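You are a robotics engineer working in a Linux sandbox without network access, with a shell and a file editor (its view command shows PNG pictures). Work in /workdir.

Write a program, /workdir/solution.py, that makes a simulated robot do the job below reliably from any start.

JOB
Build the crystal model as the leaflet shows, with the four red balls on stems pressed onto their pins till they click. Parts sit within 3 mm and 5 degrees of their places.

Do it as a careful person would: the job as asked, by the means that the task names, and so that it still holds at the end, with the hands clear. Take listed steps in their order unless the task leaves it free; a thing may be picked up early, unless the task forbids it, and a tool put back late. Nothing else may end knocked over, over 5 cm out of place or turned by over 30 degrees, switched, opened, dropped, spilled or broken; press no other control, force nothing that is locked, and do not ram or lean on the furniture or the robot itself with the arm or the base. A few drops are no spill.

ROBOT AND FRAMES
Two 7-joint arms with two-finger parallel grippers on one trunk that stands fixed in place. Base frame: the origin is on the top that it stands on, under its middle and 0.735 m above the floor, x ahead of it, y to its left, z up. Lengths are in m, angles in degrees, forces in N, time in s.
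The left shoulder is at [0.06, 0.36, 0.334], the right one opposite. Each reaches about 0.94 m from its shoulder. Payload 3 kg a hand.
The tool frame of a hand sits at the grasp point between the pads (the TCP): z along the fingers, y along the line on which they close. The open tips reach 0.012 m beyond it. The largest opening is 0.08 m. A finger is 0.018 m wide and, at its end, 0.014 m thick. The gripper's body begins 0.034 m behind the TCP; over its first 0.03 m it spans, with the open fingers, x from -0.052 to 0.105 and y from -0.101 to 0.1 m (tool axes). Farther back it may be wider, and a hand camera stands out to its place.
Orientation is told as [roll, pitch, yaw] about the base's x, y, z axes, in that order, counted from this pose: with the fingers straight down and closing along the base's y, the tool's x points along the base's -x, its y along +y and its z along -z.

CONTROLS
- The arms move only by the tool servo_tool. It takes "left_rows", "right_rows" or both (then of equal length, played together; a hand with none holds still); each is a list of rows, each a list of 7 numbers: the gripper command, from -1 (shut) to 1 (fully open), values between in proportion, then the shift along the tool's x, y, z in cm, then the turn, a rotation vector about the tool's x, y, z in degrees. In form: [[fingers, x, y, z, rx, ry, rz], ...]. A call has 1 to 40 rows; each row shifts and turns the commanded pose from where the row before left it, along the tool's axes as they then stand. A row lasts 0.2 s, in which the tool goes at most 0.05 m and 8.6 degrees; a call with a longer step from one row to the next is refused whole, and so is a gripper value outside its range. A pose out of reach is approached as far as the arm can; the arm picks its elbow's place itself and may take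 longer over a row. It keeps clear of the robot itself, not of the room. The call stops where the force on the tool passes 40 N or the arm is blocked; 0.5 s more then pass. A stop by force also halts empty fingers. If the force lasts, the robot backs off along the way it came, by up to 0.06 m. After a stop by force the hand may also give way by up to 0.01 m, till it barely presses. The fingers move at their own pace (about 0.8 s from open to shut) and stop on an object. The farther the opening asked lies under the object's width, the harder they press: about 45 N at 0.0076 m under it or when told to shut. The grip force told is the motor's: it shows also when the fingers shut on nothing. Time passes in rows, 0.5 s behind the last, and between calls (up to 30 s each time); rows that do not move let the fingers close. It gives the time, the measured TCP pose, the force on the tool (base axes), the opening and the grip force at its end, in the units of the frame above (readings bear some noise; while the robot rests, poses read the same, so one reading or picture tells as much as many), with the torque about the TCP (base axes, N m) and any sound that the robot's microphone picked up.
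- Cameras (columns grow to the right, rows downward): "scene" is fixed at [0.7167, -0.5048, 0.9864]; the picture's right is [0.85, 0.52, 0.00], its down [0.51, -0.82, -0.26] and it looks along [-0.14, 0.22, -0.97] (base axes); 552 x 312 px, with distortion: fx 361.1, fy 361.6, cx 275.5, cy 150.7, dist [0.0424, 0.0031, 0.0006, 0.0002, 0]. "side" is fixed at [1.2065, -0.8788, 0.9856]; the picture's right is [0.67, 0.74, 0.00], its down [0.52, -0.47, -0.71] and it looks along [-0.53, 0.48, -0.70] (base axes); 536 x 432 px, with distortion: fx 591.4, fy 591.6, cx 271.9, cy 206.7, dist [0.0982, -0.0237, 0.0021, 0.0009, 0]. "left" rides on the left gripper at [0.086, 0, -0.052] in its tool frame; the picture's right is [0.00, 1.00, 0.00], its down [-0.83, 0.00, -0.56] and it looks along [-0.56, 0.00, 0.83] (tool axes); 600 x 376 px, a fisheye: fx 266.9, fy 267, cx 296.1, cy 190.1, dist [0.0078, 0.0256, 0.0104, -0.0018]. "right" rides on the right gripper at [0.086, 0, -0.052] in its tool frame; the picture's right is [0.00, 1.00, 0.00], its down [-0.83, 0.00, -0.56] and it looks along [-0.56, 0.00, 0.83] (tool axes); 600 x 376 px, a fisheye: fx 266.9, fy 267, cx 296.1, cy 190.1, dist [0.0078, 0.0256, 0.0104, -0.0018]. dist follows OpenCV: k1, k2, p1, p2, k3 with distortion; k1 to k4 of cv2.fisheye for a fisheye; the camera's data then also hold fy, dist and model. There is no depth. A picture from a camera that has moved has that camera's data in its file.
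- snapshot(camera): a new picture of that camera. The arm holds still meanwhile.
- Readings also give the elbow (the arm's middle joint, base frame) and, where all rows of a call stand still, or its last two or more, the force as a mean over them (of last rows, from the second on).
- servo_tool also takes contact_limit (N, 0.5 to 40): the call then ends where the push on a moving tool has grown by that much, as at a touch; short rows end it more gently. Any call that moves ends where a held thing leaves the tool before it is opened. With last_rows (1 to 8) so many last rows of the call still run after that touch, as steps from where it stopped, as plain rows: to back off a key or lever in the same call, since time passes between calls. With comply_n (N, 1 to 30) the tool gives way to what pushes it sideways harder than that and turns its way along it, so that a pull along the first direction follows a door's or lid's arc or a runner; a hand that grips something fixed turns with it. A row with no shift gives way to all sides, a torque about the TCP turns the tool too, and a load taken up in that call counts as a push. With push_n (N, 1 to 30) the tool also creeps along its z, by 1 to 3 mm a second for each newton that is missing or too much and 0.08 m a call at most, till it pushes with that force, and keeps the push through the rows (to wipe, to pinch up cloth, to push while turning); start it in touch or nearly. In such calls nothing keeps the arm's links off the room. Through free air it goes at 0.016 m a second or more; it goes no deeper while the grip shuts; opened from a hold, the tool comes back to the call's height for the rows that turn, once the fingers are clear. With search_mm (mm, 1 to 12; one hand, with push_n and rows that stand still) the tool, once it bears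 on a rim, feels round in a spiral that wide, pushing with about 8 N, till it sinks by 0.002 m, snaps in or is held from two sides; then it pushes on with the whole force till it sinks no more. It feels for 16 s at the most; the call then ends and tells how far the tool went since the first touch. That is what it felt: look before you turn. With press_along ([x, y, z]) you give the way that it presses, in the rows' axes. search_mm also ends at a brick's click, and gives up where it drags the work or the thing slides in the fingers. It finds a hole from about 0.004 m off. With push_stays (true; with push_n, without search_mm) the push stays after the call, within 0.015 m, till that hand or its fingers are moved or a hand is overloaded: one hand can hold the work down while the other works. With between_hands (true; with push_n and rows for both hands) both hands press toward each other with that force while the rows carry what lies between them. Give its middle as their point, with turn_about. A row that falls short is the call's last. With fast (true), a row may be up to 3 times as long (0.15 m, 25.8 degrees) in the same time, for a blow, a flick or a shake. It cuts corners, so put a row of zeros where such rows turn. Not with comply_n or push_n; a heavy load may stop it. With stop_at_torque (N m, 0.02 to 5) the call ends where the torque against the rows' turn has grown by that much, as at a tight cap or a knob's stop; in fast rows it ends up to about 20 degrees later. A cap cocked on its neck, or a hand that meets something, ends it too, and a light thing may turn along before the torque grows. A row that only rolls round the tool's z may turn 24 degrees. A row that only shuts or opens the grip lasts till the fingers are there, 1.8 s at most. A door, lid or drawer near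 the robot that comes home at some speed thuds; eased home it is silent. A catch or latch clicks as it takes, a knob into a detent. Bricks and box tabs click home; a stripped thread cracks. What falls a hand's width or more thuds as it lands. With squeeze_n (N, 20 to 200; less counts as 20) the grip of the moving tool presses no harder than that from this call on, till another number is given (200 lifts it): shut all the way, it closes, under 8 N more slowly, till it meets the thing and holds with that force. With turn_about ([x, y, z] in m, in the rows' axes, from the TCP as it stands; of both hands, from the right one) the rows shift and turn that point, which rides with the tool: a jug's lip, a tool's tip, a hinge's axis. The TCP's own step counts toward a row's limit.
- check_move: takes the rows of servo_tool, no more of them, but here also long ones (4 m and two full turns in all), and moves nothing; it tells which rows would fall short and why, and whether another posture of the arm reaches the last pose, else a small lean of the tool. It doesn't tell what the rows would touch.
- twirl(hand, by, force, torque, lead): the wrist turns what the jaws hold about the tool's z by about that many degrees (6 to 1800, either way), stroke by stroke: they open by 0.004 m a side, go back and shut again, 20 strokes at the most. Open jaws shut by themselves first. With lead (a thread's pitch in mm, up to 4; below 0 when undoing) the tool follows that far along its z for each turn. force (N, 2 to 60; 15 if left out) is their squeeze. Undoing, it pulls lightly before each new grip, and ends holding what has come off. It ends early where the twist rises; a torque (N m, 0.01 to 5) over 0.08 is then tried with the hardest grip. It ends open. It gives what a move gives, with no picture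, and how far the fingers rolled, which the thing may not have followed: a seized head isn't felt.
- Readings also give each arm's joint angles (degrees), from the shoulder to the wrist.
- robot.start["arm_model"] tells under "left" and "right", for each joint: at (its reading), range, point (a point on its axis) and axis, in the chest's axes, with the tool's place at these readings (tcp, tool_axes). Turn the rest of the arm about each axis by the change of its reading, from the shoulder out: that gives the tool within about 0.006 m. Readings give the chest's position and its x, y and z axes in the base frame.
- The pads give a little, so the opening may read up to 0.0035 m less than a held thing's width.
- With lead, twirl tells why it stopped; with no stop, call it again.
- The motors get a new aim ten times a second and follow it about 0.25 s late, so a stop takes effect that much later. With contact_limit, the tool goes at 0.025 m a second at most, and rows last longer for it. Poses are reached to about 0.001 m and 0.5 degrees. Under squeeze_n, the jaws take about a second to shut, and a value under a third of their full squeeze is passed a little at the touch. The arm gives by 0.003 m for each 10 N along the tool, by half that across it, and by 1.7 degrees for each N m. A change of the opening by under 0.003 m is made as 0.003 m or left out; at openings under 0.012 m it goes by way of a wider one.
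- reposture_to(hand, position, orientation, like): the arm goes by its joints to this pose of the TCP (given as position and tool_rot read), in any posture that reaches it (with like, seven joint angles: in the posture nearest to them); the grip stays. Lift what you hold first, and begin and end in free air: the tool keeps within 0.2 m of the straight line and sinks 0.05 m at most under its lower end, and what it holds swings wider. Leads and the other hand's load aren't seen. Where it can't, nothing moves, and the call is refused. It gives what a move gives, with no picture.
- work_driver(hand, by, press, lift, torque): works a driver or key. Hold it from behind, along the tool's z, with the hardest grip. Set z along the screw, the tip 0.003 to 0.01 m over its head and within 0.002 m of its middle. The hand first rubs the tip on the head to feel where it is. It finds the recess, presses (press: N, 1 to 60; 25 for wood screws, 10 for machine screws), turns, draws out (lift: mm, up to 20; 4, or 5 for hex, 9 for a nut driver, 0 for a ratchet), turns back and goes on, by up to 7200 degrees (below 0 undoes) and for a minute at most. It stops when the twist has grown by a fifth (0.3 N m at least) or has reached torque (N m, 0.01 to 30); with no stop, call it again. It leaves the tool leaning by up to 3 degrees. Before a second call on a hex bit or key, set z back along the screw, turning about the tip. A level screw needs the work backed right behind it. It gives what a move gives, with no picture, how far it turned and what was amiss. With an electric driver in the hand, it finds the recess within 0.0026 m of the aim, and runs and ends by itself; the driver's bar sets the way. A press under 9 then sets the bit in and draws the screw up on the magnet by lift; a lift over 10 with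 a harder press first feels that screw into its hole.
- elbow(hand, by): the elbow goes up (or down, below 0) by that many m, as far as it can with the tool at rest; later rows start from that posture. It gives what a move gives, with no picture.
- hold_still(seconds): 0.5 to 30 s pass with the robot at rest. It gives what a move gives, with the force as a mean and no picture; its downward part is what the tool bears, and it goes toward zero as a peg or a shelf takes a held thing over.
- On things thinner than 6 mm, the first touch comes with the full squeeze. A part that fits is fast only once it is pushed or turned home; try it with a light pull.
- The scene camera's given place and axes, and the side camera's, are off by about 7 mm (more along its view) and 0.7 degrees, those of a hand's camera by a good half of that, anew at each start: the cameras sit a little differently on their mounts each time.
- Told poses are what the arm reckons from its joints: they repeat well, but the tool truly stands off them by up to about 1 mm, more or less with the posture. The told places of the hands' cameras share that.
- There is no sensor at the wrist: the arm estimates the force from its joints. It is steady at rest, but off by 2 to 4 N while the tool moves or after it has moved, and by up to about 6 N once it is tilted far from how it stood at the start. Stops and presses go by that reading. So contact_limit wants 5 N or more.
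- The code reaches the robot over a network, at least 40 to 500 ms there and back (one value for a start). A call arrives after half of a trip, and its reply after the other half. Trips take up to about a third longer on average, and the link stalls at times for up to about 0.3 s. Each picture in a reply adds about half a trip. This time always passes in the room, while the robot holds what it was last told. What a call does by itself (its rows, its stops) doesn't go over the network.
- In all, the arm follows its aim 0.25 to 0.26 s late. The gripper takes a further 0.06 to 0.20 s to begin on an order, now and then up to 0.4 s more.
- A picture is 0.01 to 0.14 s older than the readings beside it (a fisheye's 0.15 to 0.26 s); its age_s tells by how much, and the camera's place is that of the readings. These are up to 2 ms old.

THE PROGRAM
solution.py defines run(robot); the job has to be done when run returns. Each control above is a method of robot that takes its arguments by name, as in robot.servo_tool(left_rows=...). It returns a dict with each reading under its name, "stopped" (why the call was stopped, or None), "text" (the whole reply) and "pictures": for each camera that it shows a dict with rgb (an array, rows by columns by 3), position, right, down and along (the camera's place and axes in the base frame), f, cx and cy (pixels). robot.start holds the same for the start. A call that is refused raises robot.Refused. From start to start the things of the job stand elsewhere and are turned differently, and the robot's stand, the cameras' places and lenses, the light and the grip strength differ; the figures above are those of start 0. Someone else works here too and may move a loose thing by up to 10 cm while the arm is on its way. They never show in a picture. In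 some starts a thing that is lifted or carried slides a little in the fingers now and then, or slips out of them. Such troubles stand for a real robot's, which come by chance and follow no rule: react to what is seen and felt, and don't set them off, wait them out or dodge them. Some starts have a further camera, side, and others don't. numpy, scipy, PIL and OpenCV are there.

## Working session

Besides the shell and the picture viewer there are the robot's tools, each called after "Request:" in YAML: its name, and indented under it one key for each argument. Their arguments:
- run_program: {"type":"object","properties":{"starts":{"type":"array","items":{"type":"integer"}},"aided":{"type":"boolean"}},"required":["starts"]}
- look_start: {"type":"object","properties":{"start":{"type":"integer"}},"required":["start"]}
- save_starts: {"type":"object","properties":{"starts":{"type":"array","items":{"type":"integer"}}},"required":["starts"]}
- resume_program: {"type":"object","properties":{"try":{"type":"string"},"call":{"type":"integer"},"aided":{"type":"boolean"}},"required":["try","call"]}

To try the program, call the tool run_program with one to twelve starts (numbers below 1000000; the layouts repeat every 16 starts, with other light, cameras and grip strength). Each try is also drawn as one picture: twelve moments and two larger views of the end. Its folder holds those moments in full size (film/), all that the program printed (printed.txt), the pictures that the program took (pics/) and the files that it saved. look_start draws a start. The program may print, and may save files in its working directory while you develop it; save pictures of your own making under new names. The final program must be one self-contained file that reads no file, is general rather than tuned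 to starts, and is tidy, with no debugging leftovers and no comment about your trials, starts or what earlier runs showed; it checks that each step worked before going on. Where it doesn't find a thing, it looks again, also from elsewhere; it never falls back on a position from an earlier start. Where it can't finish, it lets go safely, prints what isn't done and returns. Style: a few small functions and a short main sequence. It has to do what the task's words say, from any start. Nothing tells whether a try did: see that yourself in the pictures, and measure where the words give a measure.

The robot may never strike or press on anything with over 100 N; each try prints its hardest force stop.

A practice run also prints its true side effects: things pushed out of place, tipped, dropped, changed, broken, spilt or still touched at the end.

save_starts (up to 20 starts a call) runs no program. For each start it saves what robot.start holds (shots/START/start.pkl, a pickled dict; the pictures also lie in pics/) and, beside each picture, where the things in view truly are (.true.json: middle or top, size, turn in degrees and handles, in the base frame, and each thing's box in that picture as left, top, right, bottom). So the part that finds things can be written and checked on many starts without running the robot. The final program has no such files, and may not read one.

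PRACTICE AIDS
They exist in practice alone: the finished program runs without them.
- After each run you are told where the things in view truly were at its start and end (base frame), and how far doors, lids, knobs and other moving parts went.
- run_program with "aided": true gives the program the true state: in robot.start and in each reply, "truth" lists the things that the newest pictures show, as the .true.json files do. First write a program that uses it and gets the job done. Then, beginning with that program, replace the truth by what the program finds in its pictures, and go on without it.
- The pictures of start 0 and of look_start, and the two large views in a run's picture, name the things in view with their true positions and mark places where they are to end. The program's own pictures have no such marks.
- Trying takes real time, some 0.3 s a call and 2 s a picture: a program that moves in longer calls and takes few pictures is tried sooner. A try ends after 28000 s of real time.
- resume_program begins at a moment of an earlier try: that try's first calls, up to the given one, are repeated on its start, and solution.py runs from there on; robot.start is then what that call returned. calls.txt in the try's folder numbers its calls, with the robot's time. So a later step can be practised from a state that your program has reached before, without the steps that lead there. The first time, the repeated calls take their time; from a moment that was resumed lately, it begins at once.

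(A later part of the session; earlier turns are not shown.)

```bash
cd /workdir; ls; wc -l src/*; cat src/f_job.py
```

```text
dev
old
pics
runs
shots
solution.py
src
start0
tmp
  163 src/a_head.py
  217 src/b_vision.py
  310 src/c_find.py
  289 src/d_plan.py
  119 src/e_hand.py
  314 src/f_job.py
   19 src/z_dev.py
 1431 total


# ---------------------------------------------------------------- surveying

REST = np.array([0.52, -0.30, 0.33, 30, 0, 0])
LOOKOUTS = np.array([(0.34, -0.27, 0.27, 0, 34, 0), (0.60, -0.27, 0.25, 0, 0, 0), (0.62, -0.25, 0.30, 90, 0, 0),
                     (0.47, -0.25, 0.30, 90, 0, 0), (0.34, -0.25, 0.28, 90, 34, 0), (0.55, -0.23, 0.30, 90, 34, 0),
                     (0.72, -0.23, 0.28, 90, 34, 0), (0.76, -0.27, 0.26, 180, 30, 0), (0.55, -0.27, 0.26, 180, 0, 0),
                     (0.38, -0.27, 0.25, 180, 0, 0)])
SHOWING = np.array([0.50, -0.15, 0.42, -65, 50, 0])
HELPER_LOOKOUTS = np.array([(0.52, -0.025, 0.50, -100, -45, 0), (0.46, -0.03, 0.50, -70, -45, 0),
                            (0.40, -0.07, 0.50, -40, -45, 0)])
HELPER_REST = np.array([0.42, 0.30, 0.50, -20, 0, 0])


def persist(step, attempts):
    """Calls the step with the number of the attempt until it meets no setback and no fit that breaks down."""
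    for attempt in range(attempts):
        try:
            return step(attempt)
        except (Setback, ValueError) as setback:
            reason = str(setback)
            print(f'Setback: {reason}.')
            log('  ! setback:', type(setback).__name__, reason)  #DEV
    raise Setback(reason)


def withdraw(hand):
    """Straight up, and over to where the hand is clear of everything."""
    above = at_height(hand.aim, max(hand.aim[2], CLEAR_HEIGHT))
    higher = at_height(turning_place(above), max(above[2], REST[2]))
    if not hand.play(waypoints([hand.aim, above, higher, REST], 0.04, 8)):
        if hand.aim[2] < REST[2] - 0.02:
            raise Setback('the hand could not be lifted clear')
        log('  ! rest by joints')  #DEV
        hand.reposture(REST)
    if not hand.holding:
        hand.opening = 0.08
    hand.raise_elbow()


def look_around(hand, attempt):
    """Pictures of the whole work area. Each further attempt takes them from slightly different places."""
    hand.helper.move(at_height(hand.helper.aim, HELPER_REST[2]), HELPER_REST)
    withdraw(hand)
    shift = np.r_[0.015 * np.cos(2.4 * attempt), 0.015 * np.sin(2.4 * attempt), 0.025, 0, 0, 0] * (attempt > 0)
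    views = []
    for pose in LOOKOUTS:
        hand.move(pose + shift)
        views.append(hand.look())
    withdraw(hand)
    return views


def first_survey(hand, attempt):
    views = look_around(hand, attempt)
    hand.mount = calibrate(views)
    for view in views:
        view.seat(hand.mount)
    plate = find_plate(views)
    leaflet = find_leaflet(views, plate)
    parts = find_parts(views, leaflet, [])
    if len(parts) < len(SLOTS) and attempt < 2:
        raise Setback('some parts are not in sight')
    pegs = [(*part.at[:2], LONG_PEG_TOP if part.kind in LONG_KINDS else SHORT_PEG_TOP) for part in parts]
    return Scene(plate, leaflet, parts, np.array(pegs))


def is_filled(hand, scene, slot, views):
    """Whether the clearest pictures show a part in the slot. A stem must have clicked, too."""
    part = scene.seated(slot)
    shares = sorted(fit_part(part, [view], 0.001, 1e-4, (4, 2), cover=scene.part_spheres(part))[1] for view in views)
    log('    filled', np.mean(shares[-3:]))  #DEV
    return np.mean(shares[-3:]) > 0.5 and (slot.kind is not STEM or hand.clicked)


def survey_again(hand, scene, slot, attempt):
    """Finds the plate, the leaflet and the loose parts anew, and whether the slot has got its part after all."""
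    views = look_around(hand, attempt)
    scene.plate = find_plate(views)
    scene.leaflet = find_leaflet(views, scene.plate)
    if not hand.holding and is_filled(hand, scene, slot, views):
        scene.built.append(slot)
    scene.loose = find_parts(views, scene.leaflet, [scene.seated(done) for done in scene.built])
    log('  ! survey', len(scene.built), len(scene.loose), hand.holding)  #DEV


# ---------------------------------------------------------------- taking a part

def approach(hand, scene, slot, parts):
    """Brings the open hand over one of the parts that it can take. Gives that part and the pose to take it in."""
    for part, pose in itertools.islice(plan_grasps(scene, slot, parts), 12):
        hand.opening = slot.kind.width + GRASP_PLAY
        *across, above, _ = route(scene, hand.aim, pose, hand.opening)
        hand.move(*across)
        hand.raise_elbow()
        way = [above, at_height(pose, pose[2] + HOVER)]
        if hand.reaches(*way, pose) and hand.play(waypoints([hand.aim, *way], 0.04, 8)):
            log('    drift', hand.elbow_drift())  #DEV
            if hand.elbow_drift()[1] < 10:
                if 4 < hand.elbow_drift().max() < 12:
                    hand.reposture(hand.aim)
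                    log('    redrift', hand.elbow_drift(), (hand.pose - way[1])[:3] * 1000)  #DEV
                return part, pose
    raise Setback(f'no {slot.kind.name} is where the hand can take it')


def measure_grip(hand):
    """Finds how the part sits between the fingers. Gives the picture that shows it."""
    view, pose = hand.look(), hand.pose
    part = find_held(view, hand.grip.in_room(pose), frame(pose))
    found = part.in_tool(pose); log('    grip', found.at * 1000, 'axis', np.degrees(np.cross(hand.grip.axis, found.axis)), 'share', SHARE, 'gap', hand.read('finger_gap') * 1000); draw(view, 'grip', part_outline(part, view.eye))  #DEV
    hand.grip = part.in_tool(pose)
    return view


def measure_lean(hand, scene):
    """Shows a long part to the other hand's camera if the own one sees it only end on."""
    if hand.grip.kind not in LONG_KINDS or unit(CAMERA_SEAT - hand.grip.at) @ hand.grip.axis < 0.93:
        return
    hand.move(*route(scene, hand.aim, SHOWING, hand.grip.kind.width, hand.grip, lowest=0.3))
    views = []
    for pose in HELPER_LOOKOUTS:
        hand.helper.move(pose)
        views.append(hand.helper.look())
    hand.helper.move(HELPER_REST)
    part, share = find_lean(views, hand.grip.in_room(hand.pose), hand.finger_spheres())
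    found = part.in_tool(hand.pose); log('  ! side', found.at * 1000, 'axis', np.degrees(np.cross(hand.grip.axis, found.axis)), 'share', share); [draw(view, 'side', part_outline(part, view.eye)) for view in views]  #DEV
    import pickle; pickle.dump(([v.picture for v in views], hand.pose, hand.grip.kind.name, hand.grip.at, hand.grip.axis, hand.finger_spheres()), open('side%03d.pkl' % len(_SHOTS), 'wb'))  #DEV
    if share > 0.5:
        hand.grip.axis = part.in_tool(hand.pose).axis
    withdraw(hand)


def pick(hand, scene, slot, parts):
    """Takes one of the parts, which are of the slot's kind, and lifts it."""
    planned, pose = approach(hand, scene, slot, parts)
    scene.tried_grasps.append(pose)
    view = hand.look()
    part, share = fit_nearby(lambda shift: fit_part(planned.displaced(shift, 0), [view], LEVEL_SHIFT, 1e-4, (8, 4, 2)))
    log('    hover', (part.at - planned.at) * 1000, 'share', share, 'q', hand.read('joint angles')); draw(view, 'hover', part_outline(part, view.eye))  #DEV
    if share < 0.35 or length(part.at - planned.at) > 0.008:
        raise Setback(f'the {slot.kind.name} is no longer where it was')
    pose = pose + np.r_[part.at - planned.at, 0, 0, 0]
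    hand.move(at_height(pose, pose[2] + 0.035))
    hand.feel(pose)
    if hand.pose[2] > pose[2] + 0.003:
        raise Setback(f'the hand touched something on its way to the {slot.kind.name}')
    hand.grip, hand.heard = part.in_tool(hand.pose), ''
    hand.set_fingers(0)
    if abs(hand.read('finger_gap') + 0.001 - slot.kind.width) > 0.003:
        hand.set_fingers(slot.kind.width + GRASP_PLAY)
        raise Setback(f'the fingers did not close on the {slot.kind.name}')
    log('    shut', hand.grip.at * 1000, hand.read('ft_force'), 'drift', hand.elbow_drift())  #DEV
    hand.grip.at[1], scene.loose = 0, scene.loose_but(planned)
    hand.move(at_height(hand.aim, hand.aim[2] + 0.025), step=0.005)
    hand.move(at_height(hand.aim, hand.aim[2] + 0.035))
    measure_grip(hand)
    if part.axis[2] < 0.99:
        measure_lean(hand, scene)


def let_go(hand):
    hand.set_fingers(hand.grip.kind.width + RELEASE_PLAY)
    hand.move(at_height(hand.aim, CLEAR_HEIGHT))


def put_down(hand, scene):
    """Sets the held part down on a free spot of a tray."""
    pose = plan_parking(scene, hand.grip)
    hand.move(*route(scene, hand.aim, at_height(pose, pose[2] + 0.025), hand.grip.kind.width, hand.grip))
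    hand.feel(at_height(pose, pose[2] - 0.001))
    if hand.pose[2] > pose[2] + 0.004:
        raise Setback(f'something is in the way of putting the {hand.grip.kind.name} down')
    let_go(hand)
    part = hand.grip.in_room(pose)
    scene.loose.append(replace(part, axis=UP) if part.axis[2] > 0.999 else part)


def fetch(hand, scene, slot):
    """Takes a part for the slot, after setting aside what keeps the hand from it."""
    for other in in_the_way(scene, slot):
        log('  ! aside', other.kind.name, other.at * 1000)  #DEV
        pick(hand, scene, next(its for its in SLOTS if its.kind is other.kind), [other])
        put_down(hand, scene)
    pick(hand, scene, slot, scene.loose_for(slot))


# ---------------------------------------------------------------- putting a part on

# Where to aim beside the post, along and across the hand, in each round of tries.
ROUNDS = 0.0015 * np.array([[(0, 0), (-1, 0)], [(0, 0), (1, 0)], [(0, 1), (0, -1)], [(-2, 0), (2, 0)]])


def over_post(hand, scene, slot, yaw, height, nudge=(0, 0)):
    """The pose that holds the part upright over its post, its origin at the height."""
    return holding_upright(hand.grip, on_plate((*scene.seated(slot).at[:2], np.radians(yaw)), *nudge, height), yaw)


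def line_up(hand, scene, slot, yaw, height, nudge=(0, 0)):
    """Moves the part over its post until a picture of both part and plate shows it there."""
    for _ in range(4):
        view = measure_grip(hand)
        cover = np.vstack([scene.part_spheres(), hand.finger_spheres(), hand.grip.in_room(hand.pose).spheres()])
        plate, share = fit_nearby(lambda shift: fit_plate(scene.plate + shift, [view], (5, 3, 2), cover=cover))
        log('    plate', (plate - scene.plate)[:2] * 1000, np.degrees(plate - scene.plate)[2], 'share', share); draw(view, 'plate', unhidden(plate_outline(plate, view.eye), view.eye, cover), True)  #DEV
        if share < 0.3:
            raise Setback('the base plate is no longer where it was')
        scene.plate = plate
        goal = over_post(hand, scene, slot, yaw, height, nudge)
        miss = goal - hand.pose
        log('    miss', miss[:3] * 1000, miss[3:])  #DEV
        if room(goal, slot.kind.width, scene.obstacles()) < 0:
            raise Setback(f'the {slot.kind.name} has turned too far in the fingers')
        hand.move(goal, step=0.01)
        if length(miss[:2]) < 0.004 and length(miss[3:]) < 2:
            return


def carry(hand, scene, slot):
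    """Brings the part to just over its post. Gives the hand's yaw there and the height for letting go."""
    cost, yaw, release = plan_setting(scene, slot, hand.grip, hand.aim[3])
    log('  setting', cost, yaw, release)  #DEV
    if not np.isfinite(cost):
        put_down(hand, scene)
        raise Setback(f'the {slot.kind.name} has to be gripped another way')
    above = 0.19 - slot.kind.foot
    hand.move(*route(scene, hand.aim, over_post(hand, scene, slot, yaw, above), slot.kind.width, hand.grip))
    if slot.kind is STEM:
        line_up(hand, scene, slot, yaw, above)
        hand.feel(over_post(hand, scene, slot, yaw, entry_height(slot)))
    return yaw, release


def press_home(hand):
    """Presses the stem down in small steps until it clicks, and eases off again."""
    start, rest = hand.aim, hand.read('ft_force')[2]
    for _ in range(8):
        if hand.clicked or hand.read('ft_force')[2] - rest > 25:
            break
        hand.push_down(0.002)
        log('    press', hand.aim[2] * 1000, hand.pose[2] * 1000, hand.read('ft_force'), hand.reply.get('heard'))  #DEV
    hand.push_down(hand.aim[2] - start[2] + 0.001)
    return hand.clicked


def lower_on(hand, scene, slot, yaw, release, nudge):
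    """One try at getting the part onto its post. Tells whether it went on; if not, the hand comes back up."""
    line_up(hand, scene, slot, yaw, entry_height(slot), nudge)
    start, goal = hand.aim, over_post(hand, scene, slot, yaw, release + 0.001, nudge)
    if room(goal, slot.kind.width, scene.obstacles()) < 0:
        log('  ! no room')  #DEV
        return False
    hand.feel(goal)
    log('    down to', hand.grip.in_room(hand.pose).at[2] * 1000, 'of', release * 1000, hand.read('ft_force'))  #DEV
    threaded = hand.pose[2] - goal[2] < threaded_height(slot) - release + 0.0035
    if threaded and (slot.kind is not STEM or press_home(hand)):
        return True
    hand.move(at_height(hand.aim, start[2]), step=0.01)
    return False


def place(hand, scene, slot):
    """Puts the held part on its post, lets go and checks that it has come to rest in its slot."""
    for count, nudges in enumerate(ROUNDS):
        if count % 2:
            measure_lean(hand, scene)
        yaw, release = carry(hand, scene, slot)
        if any(lower_on(hand, scene, slot, yaw, release, nudge) for nudge in nudges):
            break
    else:
        raise Setback(f'the {slot.kind.name} did not go on its post')
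    let_go(hand)
    if not is_filled(hand, scene, slot, [hand.look()]):
        raise Setback(f'the {slot.kind.name} is not seen in its place')
    scene.built.append(slot)


# ---------------------------------------------------------------- the job

def fill(hand, scene, slot, attempt):
    """Gets a part into the slot. After a setback it looks at everything again, and every other time grips anew."""
    if attempt:
        if hand.holding and (attempt % 2 == 0 or hand.grip.kind is not slot.kind):
            put_down(hand, scene)
        survey_again(hand, scene, slot, attempt)
    if slot not in scene.built:
        if not hand.holding:
            fetch(hand, scene, slot)
        place(hand, scene, slot)


def clear_away(hand, scene):
    if hand.holding:
        put_down(hand, scene)
    withdraw(hand)


def run(robot):
    hand, scene = Hand(robot, 'right', helper=Hand(robot, 'left')), None
    try:
        scene = persist(partial(first_survey, hand), 4)
        import pickle; pickle.dump((scene.plate, tuple(scene.leaflet), [(p.kind.name, p.at) for p in scene.loose]), open('scene.pkl', 'wb'))  #DEV
        for slot in SLOTS:
            log('==', len(scene.built), slot.kind.name, slot.post, 't', hand.reply['t'])  #DEV
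            persist(partial(fill, hand, scene, slot), 10)
    except Setback as setback:
        missing = SLOTS[len(scene.built):] if scene else SLOTS
        print(f'Not done, since {setback}. Still to go on:', ', '.join(slot.kind.name for slot in missing))
    try:
        persist(lambda attempt: clear_away(hand, scene), 3)
    except Setback as setback:
        print(f'The hand is not clear, since {setback}.')
    robot.snapshot(camera='scene'); finish()  #DEV
```

```bash
cd /workdir; cat src/a_head.py src/e_hand.py
```

```text
"""Builds the crystal model of the leaflet with the right arm, guided by that hand's camera.

Lengths are in metres. A tool pose is (x, y, z, yaw, tilt, roll), in degrees: the hand, pointing down, is tilted
about the line on which its fingers close, then rolled, then turned by the yaw.
"""
import heapq
import itertools
from collections import namedtuple
from dataclasses import dataclass, field, replace
from functools import partial

import cv2
import numpy as np
from scipy import ndimage
from scipy.optimize import least_squares
from scipy.spatial.transform import Rotation

# ---------------------------------------------------------------- the kit

PLATE_HALF, PLATE_TOP, TRAY_TOP, SHORT_PEG_TOP, LONG_PEG_TOP = 0.090, 0.020, 0.008, 0.016, 0.023
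ROD_RADIUS, TUBE_RADIUS, STALK_RADIUS, BORE_RADIUS = 0.003, 0.00695, 0.0066, 0.004

# A part's origin is where it is gripped. Its ball's centre, its top and its foot count from there along its axis.
Kind = namedtuple('Kind', 'name colour radius centre top foot width')
GREEN = Kind('green ball', 'green', 0.0208, 0.0, 0.019, -0.019, 0.041)
RED = Kind('red ball', 'red', 0.01585, 0.0, 0.0135, -0.0135, 0.031)
BLUE = Kind('blue ball', 'blue', 0.0171, -0.0315, 0.010, -0.073, 0.014)
STEM = Kind('red ball on a stem', 'red', 0.01585, 0.0, 0.0155, -0.074, 0.031)
TUBE = Kind('spacer tube', 'white', 0.0, 0.0, 0.014, -0.058, 0.014)
LONG_KINDS = (BLUE, STEM, TUBE)

# A post is a rod or pin of the base plate: its place on the plate and the height of its tip.
Post = namedtuple('Post', 'x y tip')
CENTRE = [Post(0.0, 0.0, 0.1645)]
CORNERS = [Post(0.055 * x, 0.055 * y, 0.170) for x, y in ((-1, 1), (1, 1), (-1, -1), (1, -1))]
PINS = [Post(0.055 * x, 0.055 * y, 0.034) for x, y in ((0, 1), (-1, 0), (1, 0), (0, -1))]

# The leaflet's steps, in order: which part goes on which post, and the height at which its origin ends.
Slot = namedtuple('Slot', 'kind post height')
STEPS = [(RED, CENTRE, 0.041), (GREEN, CORNERS, 0.041), (BLUE, CENTRE, 0.1275), (STEM, PINS, 0.096),
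         (TUBE, CORNERS, 0.118), (RED, CENTRE, 0.151), (GREEN, CORNERS, 0.151)]
SLOTS = [Slot(kind, post, height) for kind, posts, height in STEPS for post in posts]


class Setback(Exception):
    """A step did not go as planned."""


# ---------------------------------------------------------------- geometry

UP = np.array([0.0, 0.0, 1.0])
DOWN = np.diag([-1.0, 1.0, -1.0])


def length(v):
    return np.linalg.norm(v, axis=-1)


def unit(v):
    return v / (length(v)[..., None] + 1e-12)


def around(axis, count):
    """Unit vectors evenly spread round the axis."""
    u = unit(np.cross(axis, [0.31, 0.87, 0.39]))
    angle = np.linspace(0, 2 * np.pi, count, endpoint=False)[:, None]
    return np.cos(angle) * u + np.sin(angle) * np.cross(axis, u)


def all_ways(count):
    """Unit vectors evenly spread over the sphere."""
    z, angle = np.linspace(-1, 1, count), np.arange(count) * np.pi * (3 - np.sqrt(5))
    return np.c_[np.sqrt(1 - z ** 2) * np.cos(angle), np.sqrt(1 - z ** 2) * np.sin(angle), z]


def on_plate(plate, x, y, z):
    """Base-frame points for coordinates on the plate, whose pose is (x, y, angle in radians)."""
    c, s = np.cos(plate[2]), np.sin(plate[2])
    return np.stack(np.broadcast_arrays(plate[0] + c * x - s * y, plate[1] + s * x + c * y, z), -1)


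def wrapped(yaw, near=55):
    """The yaw within half a turn of another one, by default of the middle of the wrist's range."""
    return (yaw - near + 180) % 360 + near - 180


def turn_of(pose):
    return Rotation.from_euler('yxz', pose[[4, 5, 3]], degrees=True)


def pose_of(place, turn, near=55):
    x, y, z = turn.as_matrix().T
    yaw, tilt, roll = np.degrees(np.arctan2([-y[0], -x[2], y[2]], [y[1], z[2], length(y[:2])]))
    return np.r_[place, wrapped(yaw, near), tilt, roll]


def frame(pose):
    """The tool's axes, as columns."""
    return turn_of(pose).as_matrix() @ DOWN


def at_height(pose, z):
    return np.r_[pose[:2], z, pose[3:]]


def waypoints(poses, step, turn):
    """Poses along the straight pieces between the given ones, no more than a step and a turn apart."""
    way = [poses[0]]
    for goal in poses[1:]:
        change = goal - way[-1]
        count = int(max(length(change[:3]) / step, abs(change[3:]).sum() / turn)) + 1
        way.extend(np.linspace(way[-1], goal, count + 1)[1:])
    return way


@dataclass(eq=False)
class Part:
    kind: Kind
    at: np.ndarray
    axis: np.ndarray

    @property
    def standing(self):
        return self.axis[2] == 1

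    def point(self, height):
        return self.at + np.multiply.outer(height, self.axis)

    def middle(self):
        return self.point((self.kind.top + self.kind.foot) / 2)

    def displaced(self, shift, lean):
        return Part(self.kind, self.at + shift, unit(self.axis + lean))

    def flipped(self):
        """The same part, described from its other end."""
        return Part(self.kind, self.point(self.kind.top + self.kind.foot), -self.axis)

    def in_tool(self, pose):
        return Part(self.kind, (self.at - pose[:3]) @ frame(pose), self.axis @ frame(pose))

    def in_room(self, pose):
        return Part(self.kind, pose[:3] + frame(pose) @ self.at, frame(pose) @ self.axis)

    def spheres(self):
        """Rows of centre and radius that fill the part."""
        kind = self.kind
        shaft = self.point(np.linspace(kind.foot + TUBE_RADIUS, kind.top - TUBE_RADIUS, 12))
        return np.vstack([sized(shaft, TUBE_RADIUS), sized(self.point(kind.centre), kind.radius)])

    def lowest(self):
        return (self.spheres() @ [0, 0, 1, -1]).min()

    def overlaps(self, other):
        mine, theirs = self.spheres(), other.spheres()
        return (length(mine[:, None, :3] - theirs[:, :3]) < 0.6 * (mine[:, 3:] + theirs[:, 3])).any()


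def sized(points, radius):
    points = np.reshape(points, (-1, 3))
    return np.c_[points, np.broadcast_to(radius, len(points))]




# ---------------------------------------------------------------- moving and looking

TOUCH = 9


class Hand:
    """One arm. Rows count from the pose it was last told to take, so that aim is kept track of."""

    def __init__(self, robot, side, helper=None):
        self.robot, self.side, self.helper, self.reply = robot, side, helper, robot.start
        self.aim, self.mount, self.opening, self.grip, self.heard = self.pose, np.zeros(6), 0.08, None, ''

    def read(self, name):
        return self.reply[f'{self.side}_{name}']

    @property
    def pose(self):
        """The measured pose. Its yaw counts the way that the joints are wound; the left arm's are mirrored."""
        turn, joints = Rotation.from_euler('xyz', self.read('tool_rot'), degrees=True), self.read('joint angles')
        wound = joints[0] + joints[2] - joints[6]
        return pose_of(self.read('position'), turn, near=wound if self.side == 'right' else -wound)

    @property
    def holding(self):
        return self.opening == 0

    @property
    def clicked(self):
        return 'snap' in self.heard or 'click' in self.heard

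    def call(self, control, **arguments):
        try:
            reply = getattr(self.robot, control)(**arguments)
        except self.robot.Refused as refusal:
            raise Setback(f'{control} was refused ({refusal})') from None
        self.heard += str(reply.get('heard') or '')
        return reply

    def rows(self, poses):
        fingers = self.opening / 0.04 - 1
        return [[fingers, *(100 * (b[:3] - a[:3]) @ frame(a)).tolist(),
                 *Rotation.from_matrix(frame(a).T @ frame(b)).as_rotvec(degrees=True).tolist()]
                for a, b in zip(poses, poses[1:])]

    def play(self, poses, **options):
        """Follows the poses and tells whether it got to the last one. Fingers that have lost their part open."""
        rows = self.rows(poses + [poses[-1]] * 2)
        for first in range(0, len(rows), 40):
            self.reply = self.call('servo_tool', **{f'{self.side}_rows': rows[first:first + 40]}, **options)
            if self.reply['stopped']:
                break
        miss = self.pose - poses[-1]
        arrived = not self.reply['stopped'] and length(miss[:3]) < 0.007 and length(miss[3:]) < 3
        self.aim = poses[-1] + miss / 2 if arrived else self.pose
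        if not arrived or self.reply.get('heard'): log('    move', poses[-1][:3] * 1000, poses[-1][3:], 'miss', miss[:3] * 1000, miss[3:], str(self.reply['stopped'])[:60], self.reply.get('heard'), self.read('ft_force'), self.read('joint angles'))  #DEV
        if self.holding and self.read('finger_gap') < 0.6 * self.grip.kind.width:
            self.set_fingers(self.grip.kind.width + RELEASE_PLAY)
            raise Setback(f'the {self.grip.kind.name} is not in the fingers')
        return arrived

    def move(self, *way, step=0.04):
        if not self.play(waypoints([self.aim, *way], step, 8)):
            raise Setback(f"the arm did not get where it was sent ({self.reply['stopped'] or 'out of reach'})")

    def feel(self, goal):
        """Goes slowly to the goal, or until it touches something."""
        self.play(waypoints([self.aim, goal], 0.005, 2), contact_limit=TOUCH)

    def push_down(self, depth):
        """Lowers the aim by that much, whether or not the hand can follow."""
        goal = at_height(self.aim, self.aim[2] - depth)
        self.play(waypoints([self.aim, goal], 0.001, 1))
        if not self.reply['stopped']:
            self.aim = goal

    def reaches(self, *way):
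        reply = self.call('check_move', **{f'{self.side}_rows': self.rows(waypoints([self.aim, *way], 0.2, 45))})
        if f'{self.side} hand would fall short' in reply: log('    short:', reply[f'{self.side} hand would fall short'][:150])  #DEV
        return f'{self.side} hand would fall short' not in reply

    def set_fingers(self, opening):
        self.opening = opening
        self.play([self.aim] * 2)

    def finger_spheres(self):
        side, pose = self.read('finger_gap') / 2, self.pose
        finger = ((0.01, 0.004), (0.012, -0.008), (0.02, -0.025))
        local = [(0, sign * (side + out), z) for sign in (-1, 1) for out, z in finger]
        return sized(pose[:3] + np.array(local) @ frame(pose).T, 0.012)

    def elbow_drift(self):
        """By how many degrees joints 3 and 7 differ from the posture that the plan reckons with."""
        return abs(np.array(self.read('joint angles'))[2::4] - arm_shape(self.aim)[2][1::2])

    def reposture(self, pose):
        """Goes to the pose by the joints, in the posture that the plan reckons with. The way must be free."""
        joints = np.array(self.read('joint angles'))
        joints[::2] = arm_shape(pose)[2]
        self.reply = self.call('reposture_to', hand=self.side, position=pose[:3].tolist(), like=joints.tolist(),
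                               orientation=turn_of(pose).as_euler('xyz', degrees=True).tolist())
        self.aim = self.pose

    def raise_elbow(self):
        """Brings the elbow back to straight above the arm's line. The hand must be in free air."""
        for _ in range(3):
            if self.elbow_drift().max() < 4:
                return
            before = self.elbow_drift(), self.reply['t']  #DEV
            try:
                self.reposture(self.aim)
            except Setback:
                log('    ! reposture refused')  #DEV
                self.reply = self.call('elbow', hand=self.side, by=0.3)
            log('    elbow', before[0], self.elbow_drift(), self.reply['t'] - before[1])  #DEV

    def look(self):
        return View(self.call('snapshot', camera=self.side)['pictures'][self.side], self.mount)
```

```bash
cd /workdir; cat src/d_plan.py
```

```text
# ---------------------------------------------------------------- the arm's shape, and planning

SHOULDER = np.array([0.06, -0.36, 0.334])
UPPER_ARM, FOREARM, FOREARM_KINK = 0.3266, 0.3928, 0.212
LEAST_ROOM, AMPLE_ROOM = 0.003, 0.010
GRASP_PLAY, RELEASE_PLAY, HOVER, CLEAR_HEIGHT = 0.016, 0.008, 0.06, 0.21
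# How the hand may lean from a part's axis when it takes it: tilt and roll.
LEANS = [(tilt, 0) for tilt in (0, 10, 20, 30, 35, 39, 42, 45, 50, 55, 60, 65, 70, 80, 90, 100, 110, 120,
                                -40, -50, -60, -75, -90, -105, -120)]
STEM_LEANS = [*LEANS, *itertools.product((0, -90, 90), (-35, -30, -20, -15, -10, 10, 15, 20, 30, 35))]
# By how much the hand may stop short of the best grip, and the cost of that.
SHORTFALLS = {0: 0, 0.003: 2, 0.006: 6, 0.009: 13, 0.011: 30}

# The hand's body, rear body, bracket, camera, strut, handle and last link: limits of x, y and z in the tool frame.
HAND_BOXES = np.array([[-22, 22, -104, 104, -50, -34], [-30, 30, -104, 104, -105, -50], [-52, -20, -17, 17, -81, -43],
                       [76, 112, -14, 14, -82, -47], [25, 85, -8, 8, -96, -62], [-32, 32, -85, 0, -150, -110],
                       [-44, 44, -44, 44, -260, -105]]) / 1000
FINGER_BOXES = np.array([[-10, 10, 0, 15, -8, 12], [-10, 10, 0, 26, -34, -8]]) / 1000
CAMERA_SEAT = np.array([0.086, 0, -0.052])
# Spheres of the wrist and forearm: from the wrist back along the forearm, along its hinge, toward the hand; radius.
ARM_SPHERES = np.array([[0, 0, 0, 56], [0, 75, 0, 56], [0, 10, 45, 56], [60, 92, 0, 35], [100, 86, 0, 35],
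                        [140, 80, 0, 35], [180, 50, 0, 50], [220, 0, 0, 60], [270, 0, 0, 60], [320, 0, 0, 60]]) / 1000
OWN_BASE = np.array([[*SHOULDER[:2], z, 0.0985 if z < 0.14 else 0.07] for z in np.arange(0.01, 0.38, 0.02)])


@dataclass
class Scene:
    """What is known about the table."""
    plate: np.ndarray
    leaflet: Leaflet
    loose: list
    pegs: np.ndarray
    built: list = field(default_factory=list)
    tried_grasps: list = field(default_factory=list)

    def seated(self, slot):
        return Part(slot.kind, on_plate(self.plate, slot.post.x, slot.post.y, slot.height), UP)

    def lies_on_plate(self, part):
        return length(part.middle()[:2] - self.plate[:2]) < PLATE_HALF * 1.3

    def obstacles(self, without=None):
        """Rows of centre and radius that stand for everything the arm must not touch."""
        side, card = np.linspace(-PLATE_HALF, PLATE_HALF, 11), self.leaflet
        sideways, upward = np.meshgrid(np.arange(card.left, card.right, 0.018), np.arange(0, card.length, 0.018))
        rows = [OWN_BASE, sized(self.pegs - 0.002 * UP, 0.002),
                sized(on_plate(self.plate, *np.meshgrid(side, side), PLATE_TOP), 0.001),
                sized(card.foot + sideways[..., None] * card.axes[0] + upward[..., None] * card.axes[1], 0.004)]
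        for post in CENTRE + CORNERS + PINS:
            heights = np.arange(post.tip - 0.002, PLATE_TOP, -0.006)
            rows.append(sized(on_plate(self.plate, post.x, post.y, heights), ROD_RADIUS))
        return np.vstack(rows + [self.part_spheres(without)])

    def part_spheres(self, without=None):
        parts = self.loose_but(without) + [self.seated(slot) for slot in self.built]
        return np.reshape([part.spheres() for part in parts], (-1, 4))

    def loose_for(self, slot):
        return [part for part in self.loose if part.kind is slot.kind]

    def loose_but(self, part):
        return [other for other in self.loose if not part or length(other.middle() - part.middle()) > 0.008]


def heading(way):
    return np.degrees(np.arctan2(way[1], way[0]))


def azimuth(point):
    return heading(point[:3] - SHOULDER)


def arm_shape(pose):
    """With the elbow up: the wrist's and forearm's spheres, the reach to spare, and the angles of joints 1, 3, 5, 7."""
    x, y, z = frame(pose).T
    turns = np.radians(np.unique(np.clip(pose[3] - azimuth(pose) + np.arange(-120, 121, 2), -100, 196)))[:, None]
    links = -np.cos(turns) * x - np.sin(turns) * y
    wrists, hinges = pose[:3] - 0.207 * z - 0.088 * links, np.cross(links, z)
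    spans, lines = length(wrists - SHOULDER), unit(wrists - SHOULDER)
    cosine = (FOREARM ** 2 + spans ** 2 - UPPER_ARM ** 2) / (2 * FOREARM * spans)
    bend = np.arccos(np.clip(cosine, -1, 1))[:, None] + FOREARM_KINK
    lefts = unit(np.cross(UP, lines))
    forearms = lines * np.cos(bend) - np.cross(lines, lefts) * np.sin(bend)
    facing = (hinges * lefts).sum(1)
    misfit = abs((forearms * hinges).sum(1)) + ((links * forearms).sum(1) < -0.3) + (facing < -0.3)
    k = (misfit - 0.02 * facing).argmin()
    centres = wrists[k] + ARM_SPHERES[:, :3] @ [-forearms[k], hinges[k], links[k]]
    spare = min(UPPER_ARM + FOREARM + 0.002 - spans[k], spans[k] - 0.213) if misfit[k] < 0.04 else -1
    twist = np.arctan2(np.cross(lefts[k], hinges[k]) @ forearms[k], facing[k])
    return sized(centres, ARM_SPHERES[:, 3]), spare, [azimuth(wrists[k]), 0, *np.degrees([twist, -turns[k, 0]])]


def gap(spheres, others):
    return (length(others[:, None, :3] - spheres[:, :3]) - others[:, 3:] - spheres[:, 3]).min()


def room(pose, opening, obstacles, load=None, floor=TRAY_TOP):
    """The least distance that the hand, the arm and a carried part keep from the obstacles and from the reach's end."""
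    spheres, spare, _ = arm_shape(pose)
    if spare < 0:
        return spare
    if load:
        spheres = np.vstack([spheres, load.in_room(pose).spheres()])
    fingers = FINGER_BOXES + np.array([0, 0, 1, 1, 0, 0]) * opening / 2
    boxes = np.vstack([HAND_BOXES, fingers, fingers * [1, 1, -1, -1, 1, 1]]).reshape(-1, 3, 2)
    middles, halves, axes = boxes.mean(2), np.ptp(boxes, axis=2) / 2, frame(pose)
    local = (obstacles[:, None, :3] - pose[:3]) @ axes
    hand = length(np.maximum(abs(local - middles) - halves, 0)) - obstacles[:, 3:]
    lowest = min((pose[2] + middles @ axes[2] - halves @ abs(axes[2])).min(), (spheres[:, 2] - spheres[:, 3]).min())
    return min(spare, hand.min(), gap(spheres, obstacles), lowest - floor + 0.003)


def tightness(distance):
    """The cost of keeping only that distance."""
    return np.inf if distance < LEAST_ROOM else (400 * max(AMPLE_ROOM - distance, 0)) ** 2


def holding_upright(grip, place, yaw):
    """The tool pose that holds the gripped part upright with its origin at the place."""
    x, y, z = DOWN @ grip.axis
    pose = np.r_[0, 0, 0, wrapped(yaw), np.degrees([np.arctan2(-x, z), np.arcsin(y)])]
    return np.r_[place - frame(pose) @ grip.at, pose[3:]]


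def upright_tilt(grip):
    """The hand's tilt when the gripped part is upright. Outside a middle range the camera can't judge its lean."""
    return holding_upright(grip, np.zeros(3), 0)[4]


def entry_height(slot):
    """The height of a part's origin when its foot is just over the post's tip."""
    return slot.post.tip + 0.008 - slot.kind.foot


def threaded_height(slot):
    """The height of a part's origin from which it can be left to slide down its post."""
    return max(slot.height, slot.post.tip - 0.008)


def plan_setting(scene, slot, grip, near_yaw):
    """The cost, the yaw and the height of the release for putting the gripped part on its post."""
    obstacles, place = scene.obstacles(), scene.seated(slot).at
    opening, threaded = slot.kind.width + RELEASE_PLAY, threaded_height(slot)
    options = [(np.inf, 0.0, 0.0)]
    if slot.kind in LONG_KINDS and not -31 < upright_tilt(grip) < 80:
        return options[0]
    for yaw in np.degrees(scene.plate[2]) + np.arange(-90, 181, 15):
        def room_at(z):
            return room(holding_upright(grip, np.r_[place[:2], z], yaw), opening, obstacles)

        least = room_at(threaded)
        if least >= LEAST_ROOM:
            least = min(least, *map(room_at, np.linspace(threaded, 0.2 - slot.kind.foot, 7)[1:]))
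            release = threaded
            while release > slot.height and room_at(max(release - 0.005, slot.height)) >= min(least, 0.007):
                release = max(release - 0.005, slot.height)
            turning = 0.004 * abs(yaw - near_yaw) + 0.01 * abs(yaw - 60)
            options.append((tightness(least) + 30 * (release - slot.height) + turning, yaw, release))
    return min(options)


def grasp_options(part):
    """Tool poses for taking the part, each with a first cost. Some stop short of the part's origin or beside it."""
    outward, slant = azimuth(part.at), np.degrees(np.arccos(part.axis[2]))
    leaning = Rotation.from_euler('ZY', [outward if part.standing else heading(part.axis), slant], degrees=True)
    remoteness = 10 * abs(length(part.at[:2] - SHOULDER[:2]) - 0.5)
    lying_shaft = part.kind in (TUBE, BLUE) and slant > 60
    slides = (0, 0.011, 0.022) if lying_shaft and part.kind is TUBE else (0,)
    for spin, lean in itertools.product(range(0, 360, 15), STEM_LEANS if part.kind is STEM else LEANS):
        pose = pose_of(part.at, leaning * turn_of(np.r_[part.at, spin, lean]))
        yaw, tilt, roll = pose[3:]
        if -91 < yaw - outward < 186 and -31 < tilt < 71 and abs(roll) < (20 if lying_shaft else 33):
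            back = 0.91 * UP if lying_shaft else frame(pose) @ [-0.42 * part.standing, 0, -0.91]
            awkwardness = np.abs([*lean, tilt, roll]) @ [0.05, 0.1, 0.05, 0.1] + 0.002 * abs(yaw - 45)
            for slide, (short, cost) in itertools.product(slides, SHORTFALLS.items()):
                yield remoteness + awkwardness + cost + 500 * slide, np.r_[part.point(-slide) + short * back, pose[3:]]


def grasp_room(pose, part, obstacles):
    """The room that the open hand has on its way down to the pose."""
    floor = TRAY_TOP if part.lowest() > 0.001 else 0
    opening, least = part.kind.width + GRASP_PLAY, 1
    for lift in (0, 0.015, 0.035, HOVER, 0.1, 0.15):
        if least >= LEAST_ROOM:
            least = min(least, room(at_height(pose, pose[2] + lift), opening, obstacles, floor=floor))
    return least


def grip_cost(scene, slot, grip):
    """What it takes to get the gripped part on its post: at once, after standing it up, or after laying it down."""
    return min(plan_setting(scene, slot, grip, 45)[0], 40 if -51 < upright_tilt(grip) < 91 else 80)


def plan_grasps(scene, slot, parts):
    """Yields the ways to take one of the parts, each as that part and a tool pose.

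    Parts that have fallen on the plate come first, and grips that don't suit the slot last.
    """
    parts = parts + [part.flipped() for part in parts if part.axis[2] < 0.9 and part.kind is not STEM]
    options = [(cost - 50 * scene.lies_on_plate(part), part, pose)
               for part in parts for cost, pose in grasp_options(part)]
    queue = sorted((cost, order, False) for order, (cost, _, _) in enumerate(options))
    obstacles, settings = {part: scene.obstacles(part) for part in parts}, {}
    while queue:
        cost, order, checked = heapq.heappop(queue)
        _, part, pose = options[order]
        if checked:
            log('  plan', slot.kind.name, part.at * 1000, pose[3:], 'short', length(part.at - pose[:3]) * 1000, 'cost', cost, 'room', 1000 * grasp_room(pose, part, obstacles[part]), part.axis if part.axis[2] < 1 else '')  #DEV
            yield part, pose
            continue
        cost += tightness(grasp_room(pose, part, obstacles[part]))
        if np.isfinite(cost):
            grip = part.in_tool(pose)
            key = tuple(np.round(np.r_[grip.at * 10, grip.axis], 2))
            if key not in settings:
                settings[key] = grip_cost(scene, slot, grip)
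            repeats = sum(length(pose[:3] - other[:3]) < 0.002 and length(pose[3:] - other[3:]) < 20
                          for other in scene.tried_grasps)
            heapq.heappush(queue, (cost + settings[key] + 8 * repeats, order, True))


def in_the_way(scene, slot):
    """The fewest other parts that have to be set aside before a fallen part for the slot can be taken."""
    wanted = scene.loose_for(slot)
    if any(part.standing for part in wanted) or next(plan_grasps(scene, slot, wanted), None):
        return []
    grasps = itertools.islice(plan_grasps(replace(scene, loose=wanted), slot, wanted), 40)
    return min(([other for other in scene.loose_but(part) if grasp_room(pose, part, other.spheres()) < LEAST_ROOM]
                for part, pose in grasps), key=len, default=[])


def parking_options(grip, spot):
    """Tool poses that set the gripped part down at a spot, each with a first cost.

    Upright is best. Failing that, a ball is turned part of the way, and a long part is laid so that it can be
    taken again the right way round.
    """
    place = np.r_[spot, TRAY_TOP - grip.kind.foot]
    for yaw in azimuth(place) + np.arange(-90, 181, 30):
        upright = holding_upright(grip, place, yaw)
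        for share in (1,) if grip.kind in LONG_KINDS else np.arange(1, 0.2, -0.08):
            pose = upright * [1, 1, 1, 1, share, share]
            yield 0.3 * length(pose - upright), np.r_[place - frame(pose) @ grip.at, pose[3:]]
        if grip.kind in LONG_KINDS:
            pose = np.r_[0, 0, 0, upright[3], upright[4] - np.copysign(90, upright[4]), 0]
            laid = grip.in_room(pose)
            pose[:3] = np.r_[spot - laid.middle()[:2], TRAY_TOP + 0.002 - laid.lowest()]
            yield 100 + 0.1 * abs(wrapped(heading(-laid.axis) - azimuth(place)) - 55), pose


def plan_parking(scene, grip):
    """A pose that sets the gripped part down on a tray, between two pegs and away from parts that have fallen."""
    obstacles, options = scene.obstacles(), []
    spots = [(a + b)[:2] / 2 for a, b in itertools.combinations(scene.pegs, 2) if 0.06 < length(a - b) < 0.11]
    for spot in spots:
        remoteness = 30 * abs(length(spot - SHOULDER[:2]) - 0.5) + 900 * (spot[1] - scene.plate[1]) ** 2
        crowding = 50 * any(length(part.at[:2] - spot) < 0.2 for part in scene.loose if not part.standing)
        options += [(remoteness + crowding + cost, pose) for cost, pose in parking_options(grip, spot)]
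    best = (np.inf, None)
    for cost, pose in sorted(options, key=lambda option: option[0]):
        if cost < best[0]:
            part = grip.in_room(pose)
            cost += tightness(min(grasp_room(pose, part, obstacles), gap(part.spheres(), obstacles)))
            best = (cost, pose) if cost < best[0] else best
    if best[1] is None:
        raise Setback(f'there is no room to put the {grip.kind.name} down')
    log('  ! parking', best[0], best[1][:3] * 1000, best[1][3:], grip.in_room(best[1]).axis)  #DEV
    return best[1]


def turning_place(pose):
    """The pose moved to a distance from the shoulder at which the hand can turn freely."""
    out = pose[:2] - SHOULDER[:2]
    return np.r_[SHOULDER[:2] + unit(out) * np.clip(length(out), 0.36, 0.72), pose[2:]]


def route(scene, start, goal, opening, load=None, lowest=CLEAR_HEIGHT):
    """Poses that lead up from the start, across by the clearest way and down to the goal."""
    obstacles, options, corners = scene.obstacles(), [], (start, turning_place(start), turning_place(goal), goal)
    for height in lowest + np.arange(0, 0.16, 0.03):
        first, second, third, last = (at_height(pose, height) for pose in corners)
        halfway = (second + third) / 2
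        for way in ([first, second, third, last], [first, second, np.r_[halfway[:4], 20, 0], third, last]):
            rooms = np.array([room(pose, opening, obstacles, load) for pose in waypoints(way, 0.025, 12)])
            options.append((np.square(np.clip(0.018 - rooms, 0, 0.03)).sum() + 2e-4 * height, len(options), way))
            if rooms.min() > 0.018:
                return way + [goal]
    log('    route', min(options)[0] * 1e6, min(options)[1])  #DEV
    return min(options)[2] + [goal]
```

Request:
save_starts:
  starts: [136,137,138,139,140,141,142,143,144,145,146,147,148,149,150,151]

```text
shots/136: start.pkl, pics/000_scene.true.json, pics/000_right.true.json, pics/000_left.true.json, pics/000_side.true.json
shots/137: start.pkl, pics/000_scene.true.json, pics/000_right.true.json, pics/000_left.true.json, pics/000_side.true.json
shots/138: start.pkl, pics/000_scene.true.json, pics/000_right.true.json, pics/000_left.true.json, pics/000_side.true.json
shots/139: start.pkl, pics/000_scene.true.json, pics/000_right.true.json, pics/000_left.true.json, pics/000_side.true.json
shots/140: start.pkl, pics/000_scene.true.json, pics/000_right.true.json, pics/000_left.true.json, pics/000_side.true.json
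shots/141: start.pkl, pics/000_scene.true.json, pics/000_right.true.json, pics/000_left.true.json, pics/000_side.true.json
shots/142: start.pkl, pics/000_scene.true.json, pics/000_right.true.json, pics/000_left.true.json, pics/000_side.true.json
shots/143: start.pkl, pics/000_scene.true.json, pics/000_right.true.json, pics/000_left.true.json, pics/000_side.true.json
shots/144: start.pkl, pics/000_scene.true.json, pics/000_right.true.json, pics/000_left.true.json, pics/000_side.true.json
shots/145: start.pkl, pics/000_scene.true.json, pics/000_right.true.json, pics/000_left.true.json, pics/000_side.true.json
shots/146: start.pkl, pics/000_scene.true.json, pics/000_right.true.json, pics/000_left.true.json, pics/000_side.true.json
shots/147: start.pkl, pics/000_scene.true.json, pics/000_right.true.json, pics/000_left.true.json, pics/000_side.true.json
shots/148: start.pkl, pics/000_scene.true.json, pics/000_right.true.json, pics/000_left.true.json, pics/000_side.true.json
shots/149: start.pkl, pics/000_scene.true.json, pics/000_right.true.json, pics/000_left.true.json, pics/000_side.true.json
shots/150: start.pkl, pics/000_scene.true.json, pics/000_right.true.json, pics/000_left.true.json, pics/000_side.true.json
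shots/151: start.pkl, pics/000_scene.true.json, pics/000_right.true.json, pics/000_left.true.json, pics/000_side.true.json
```

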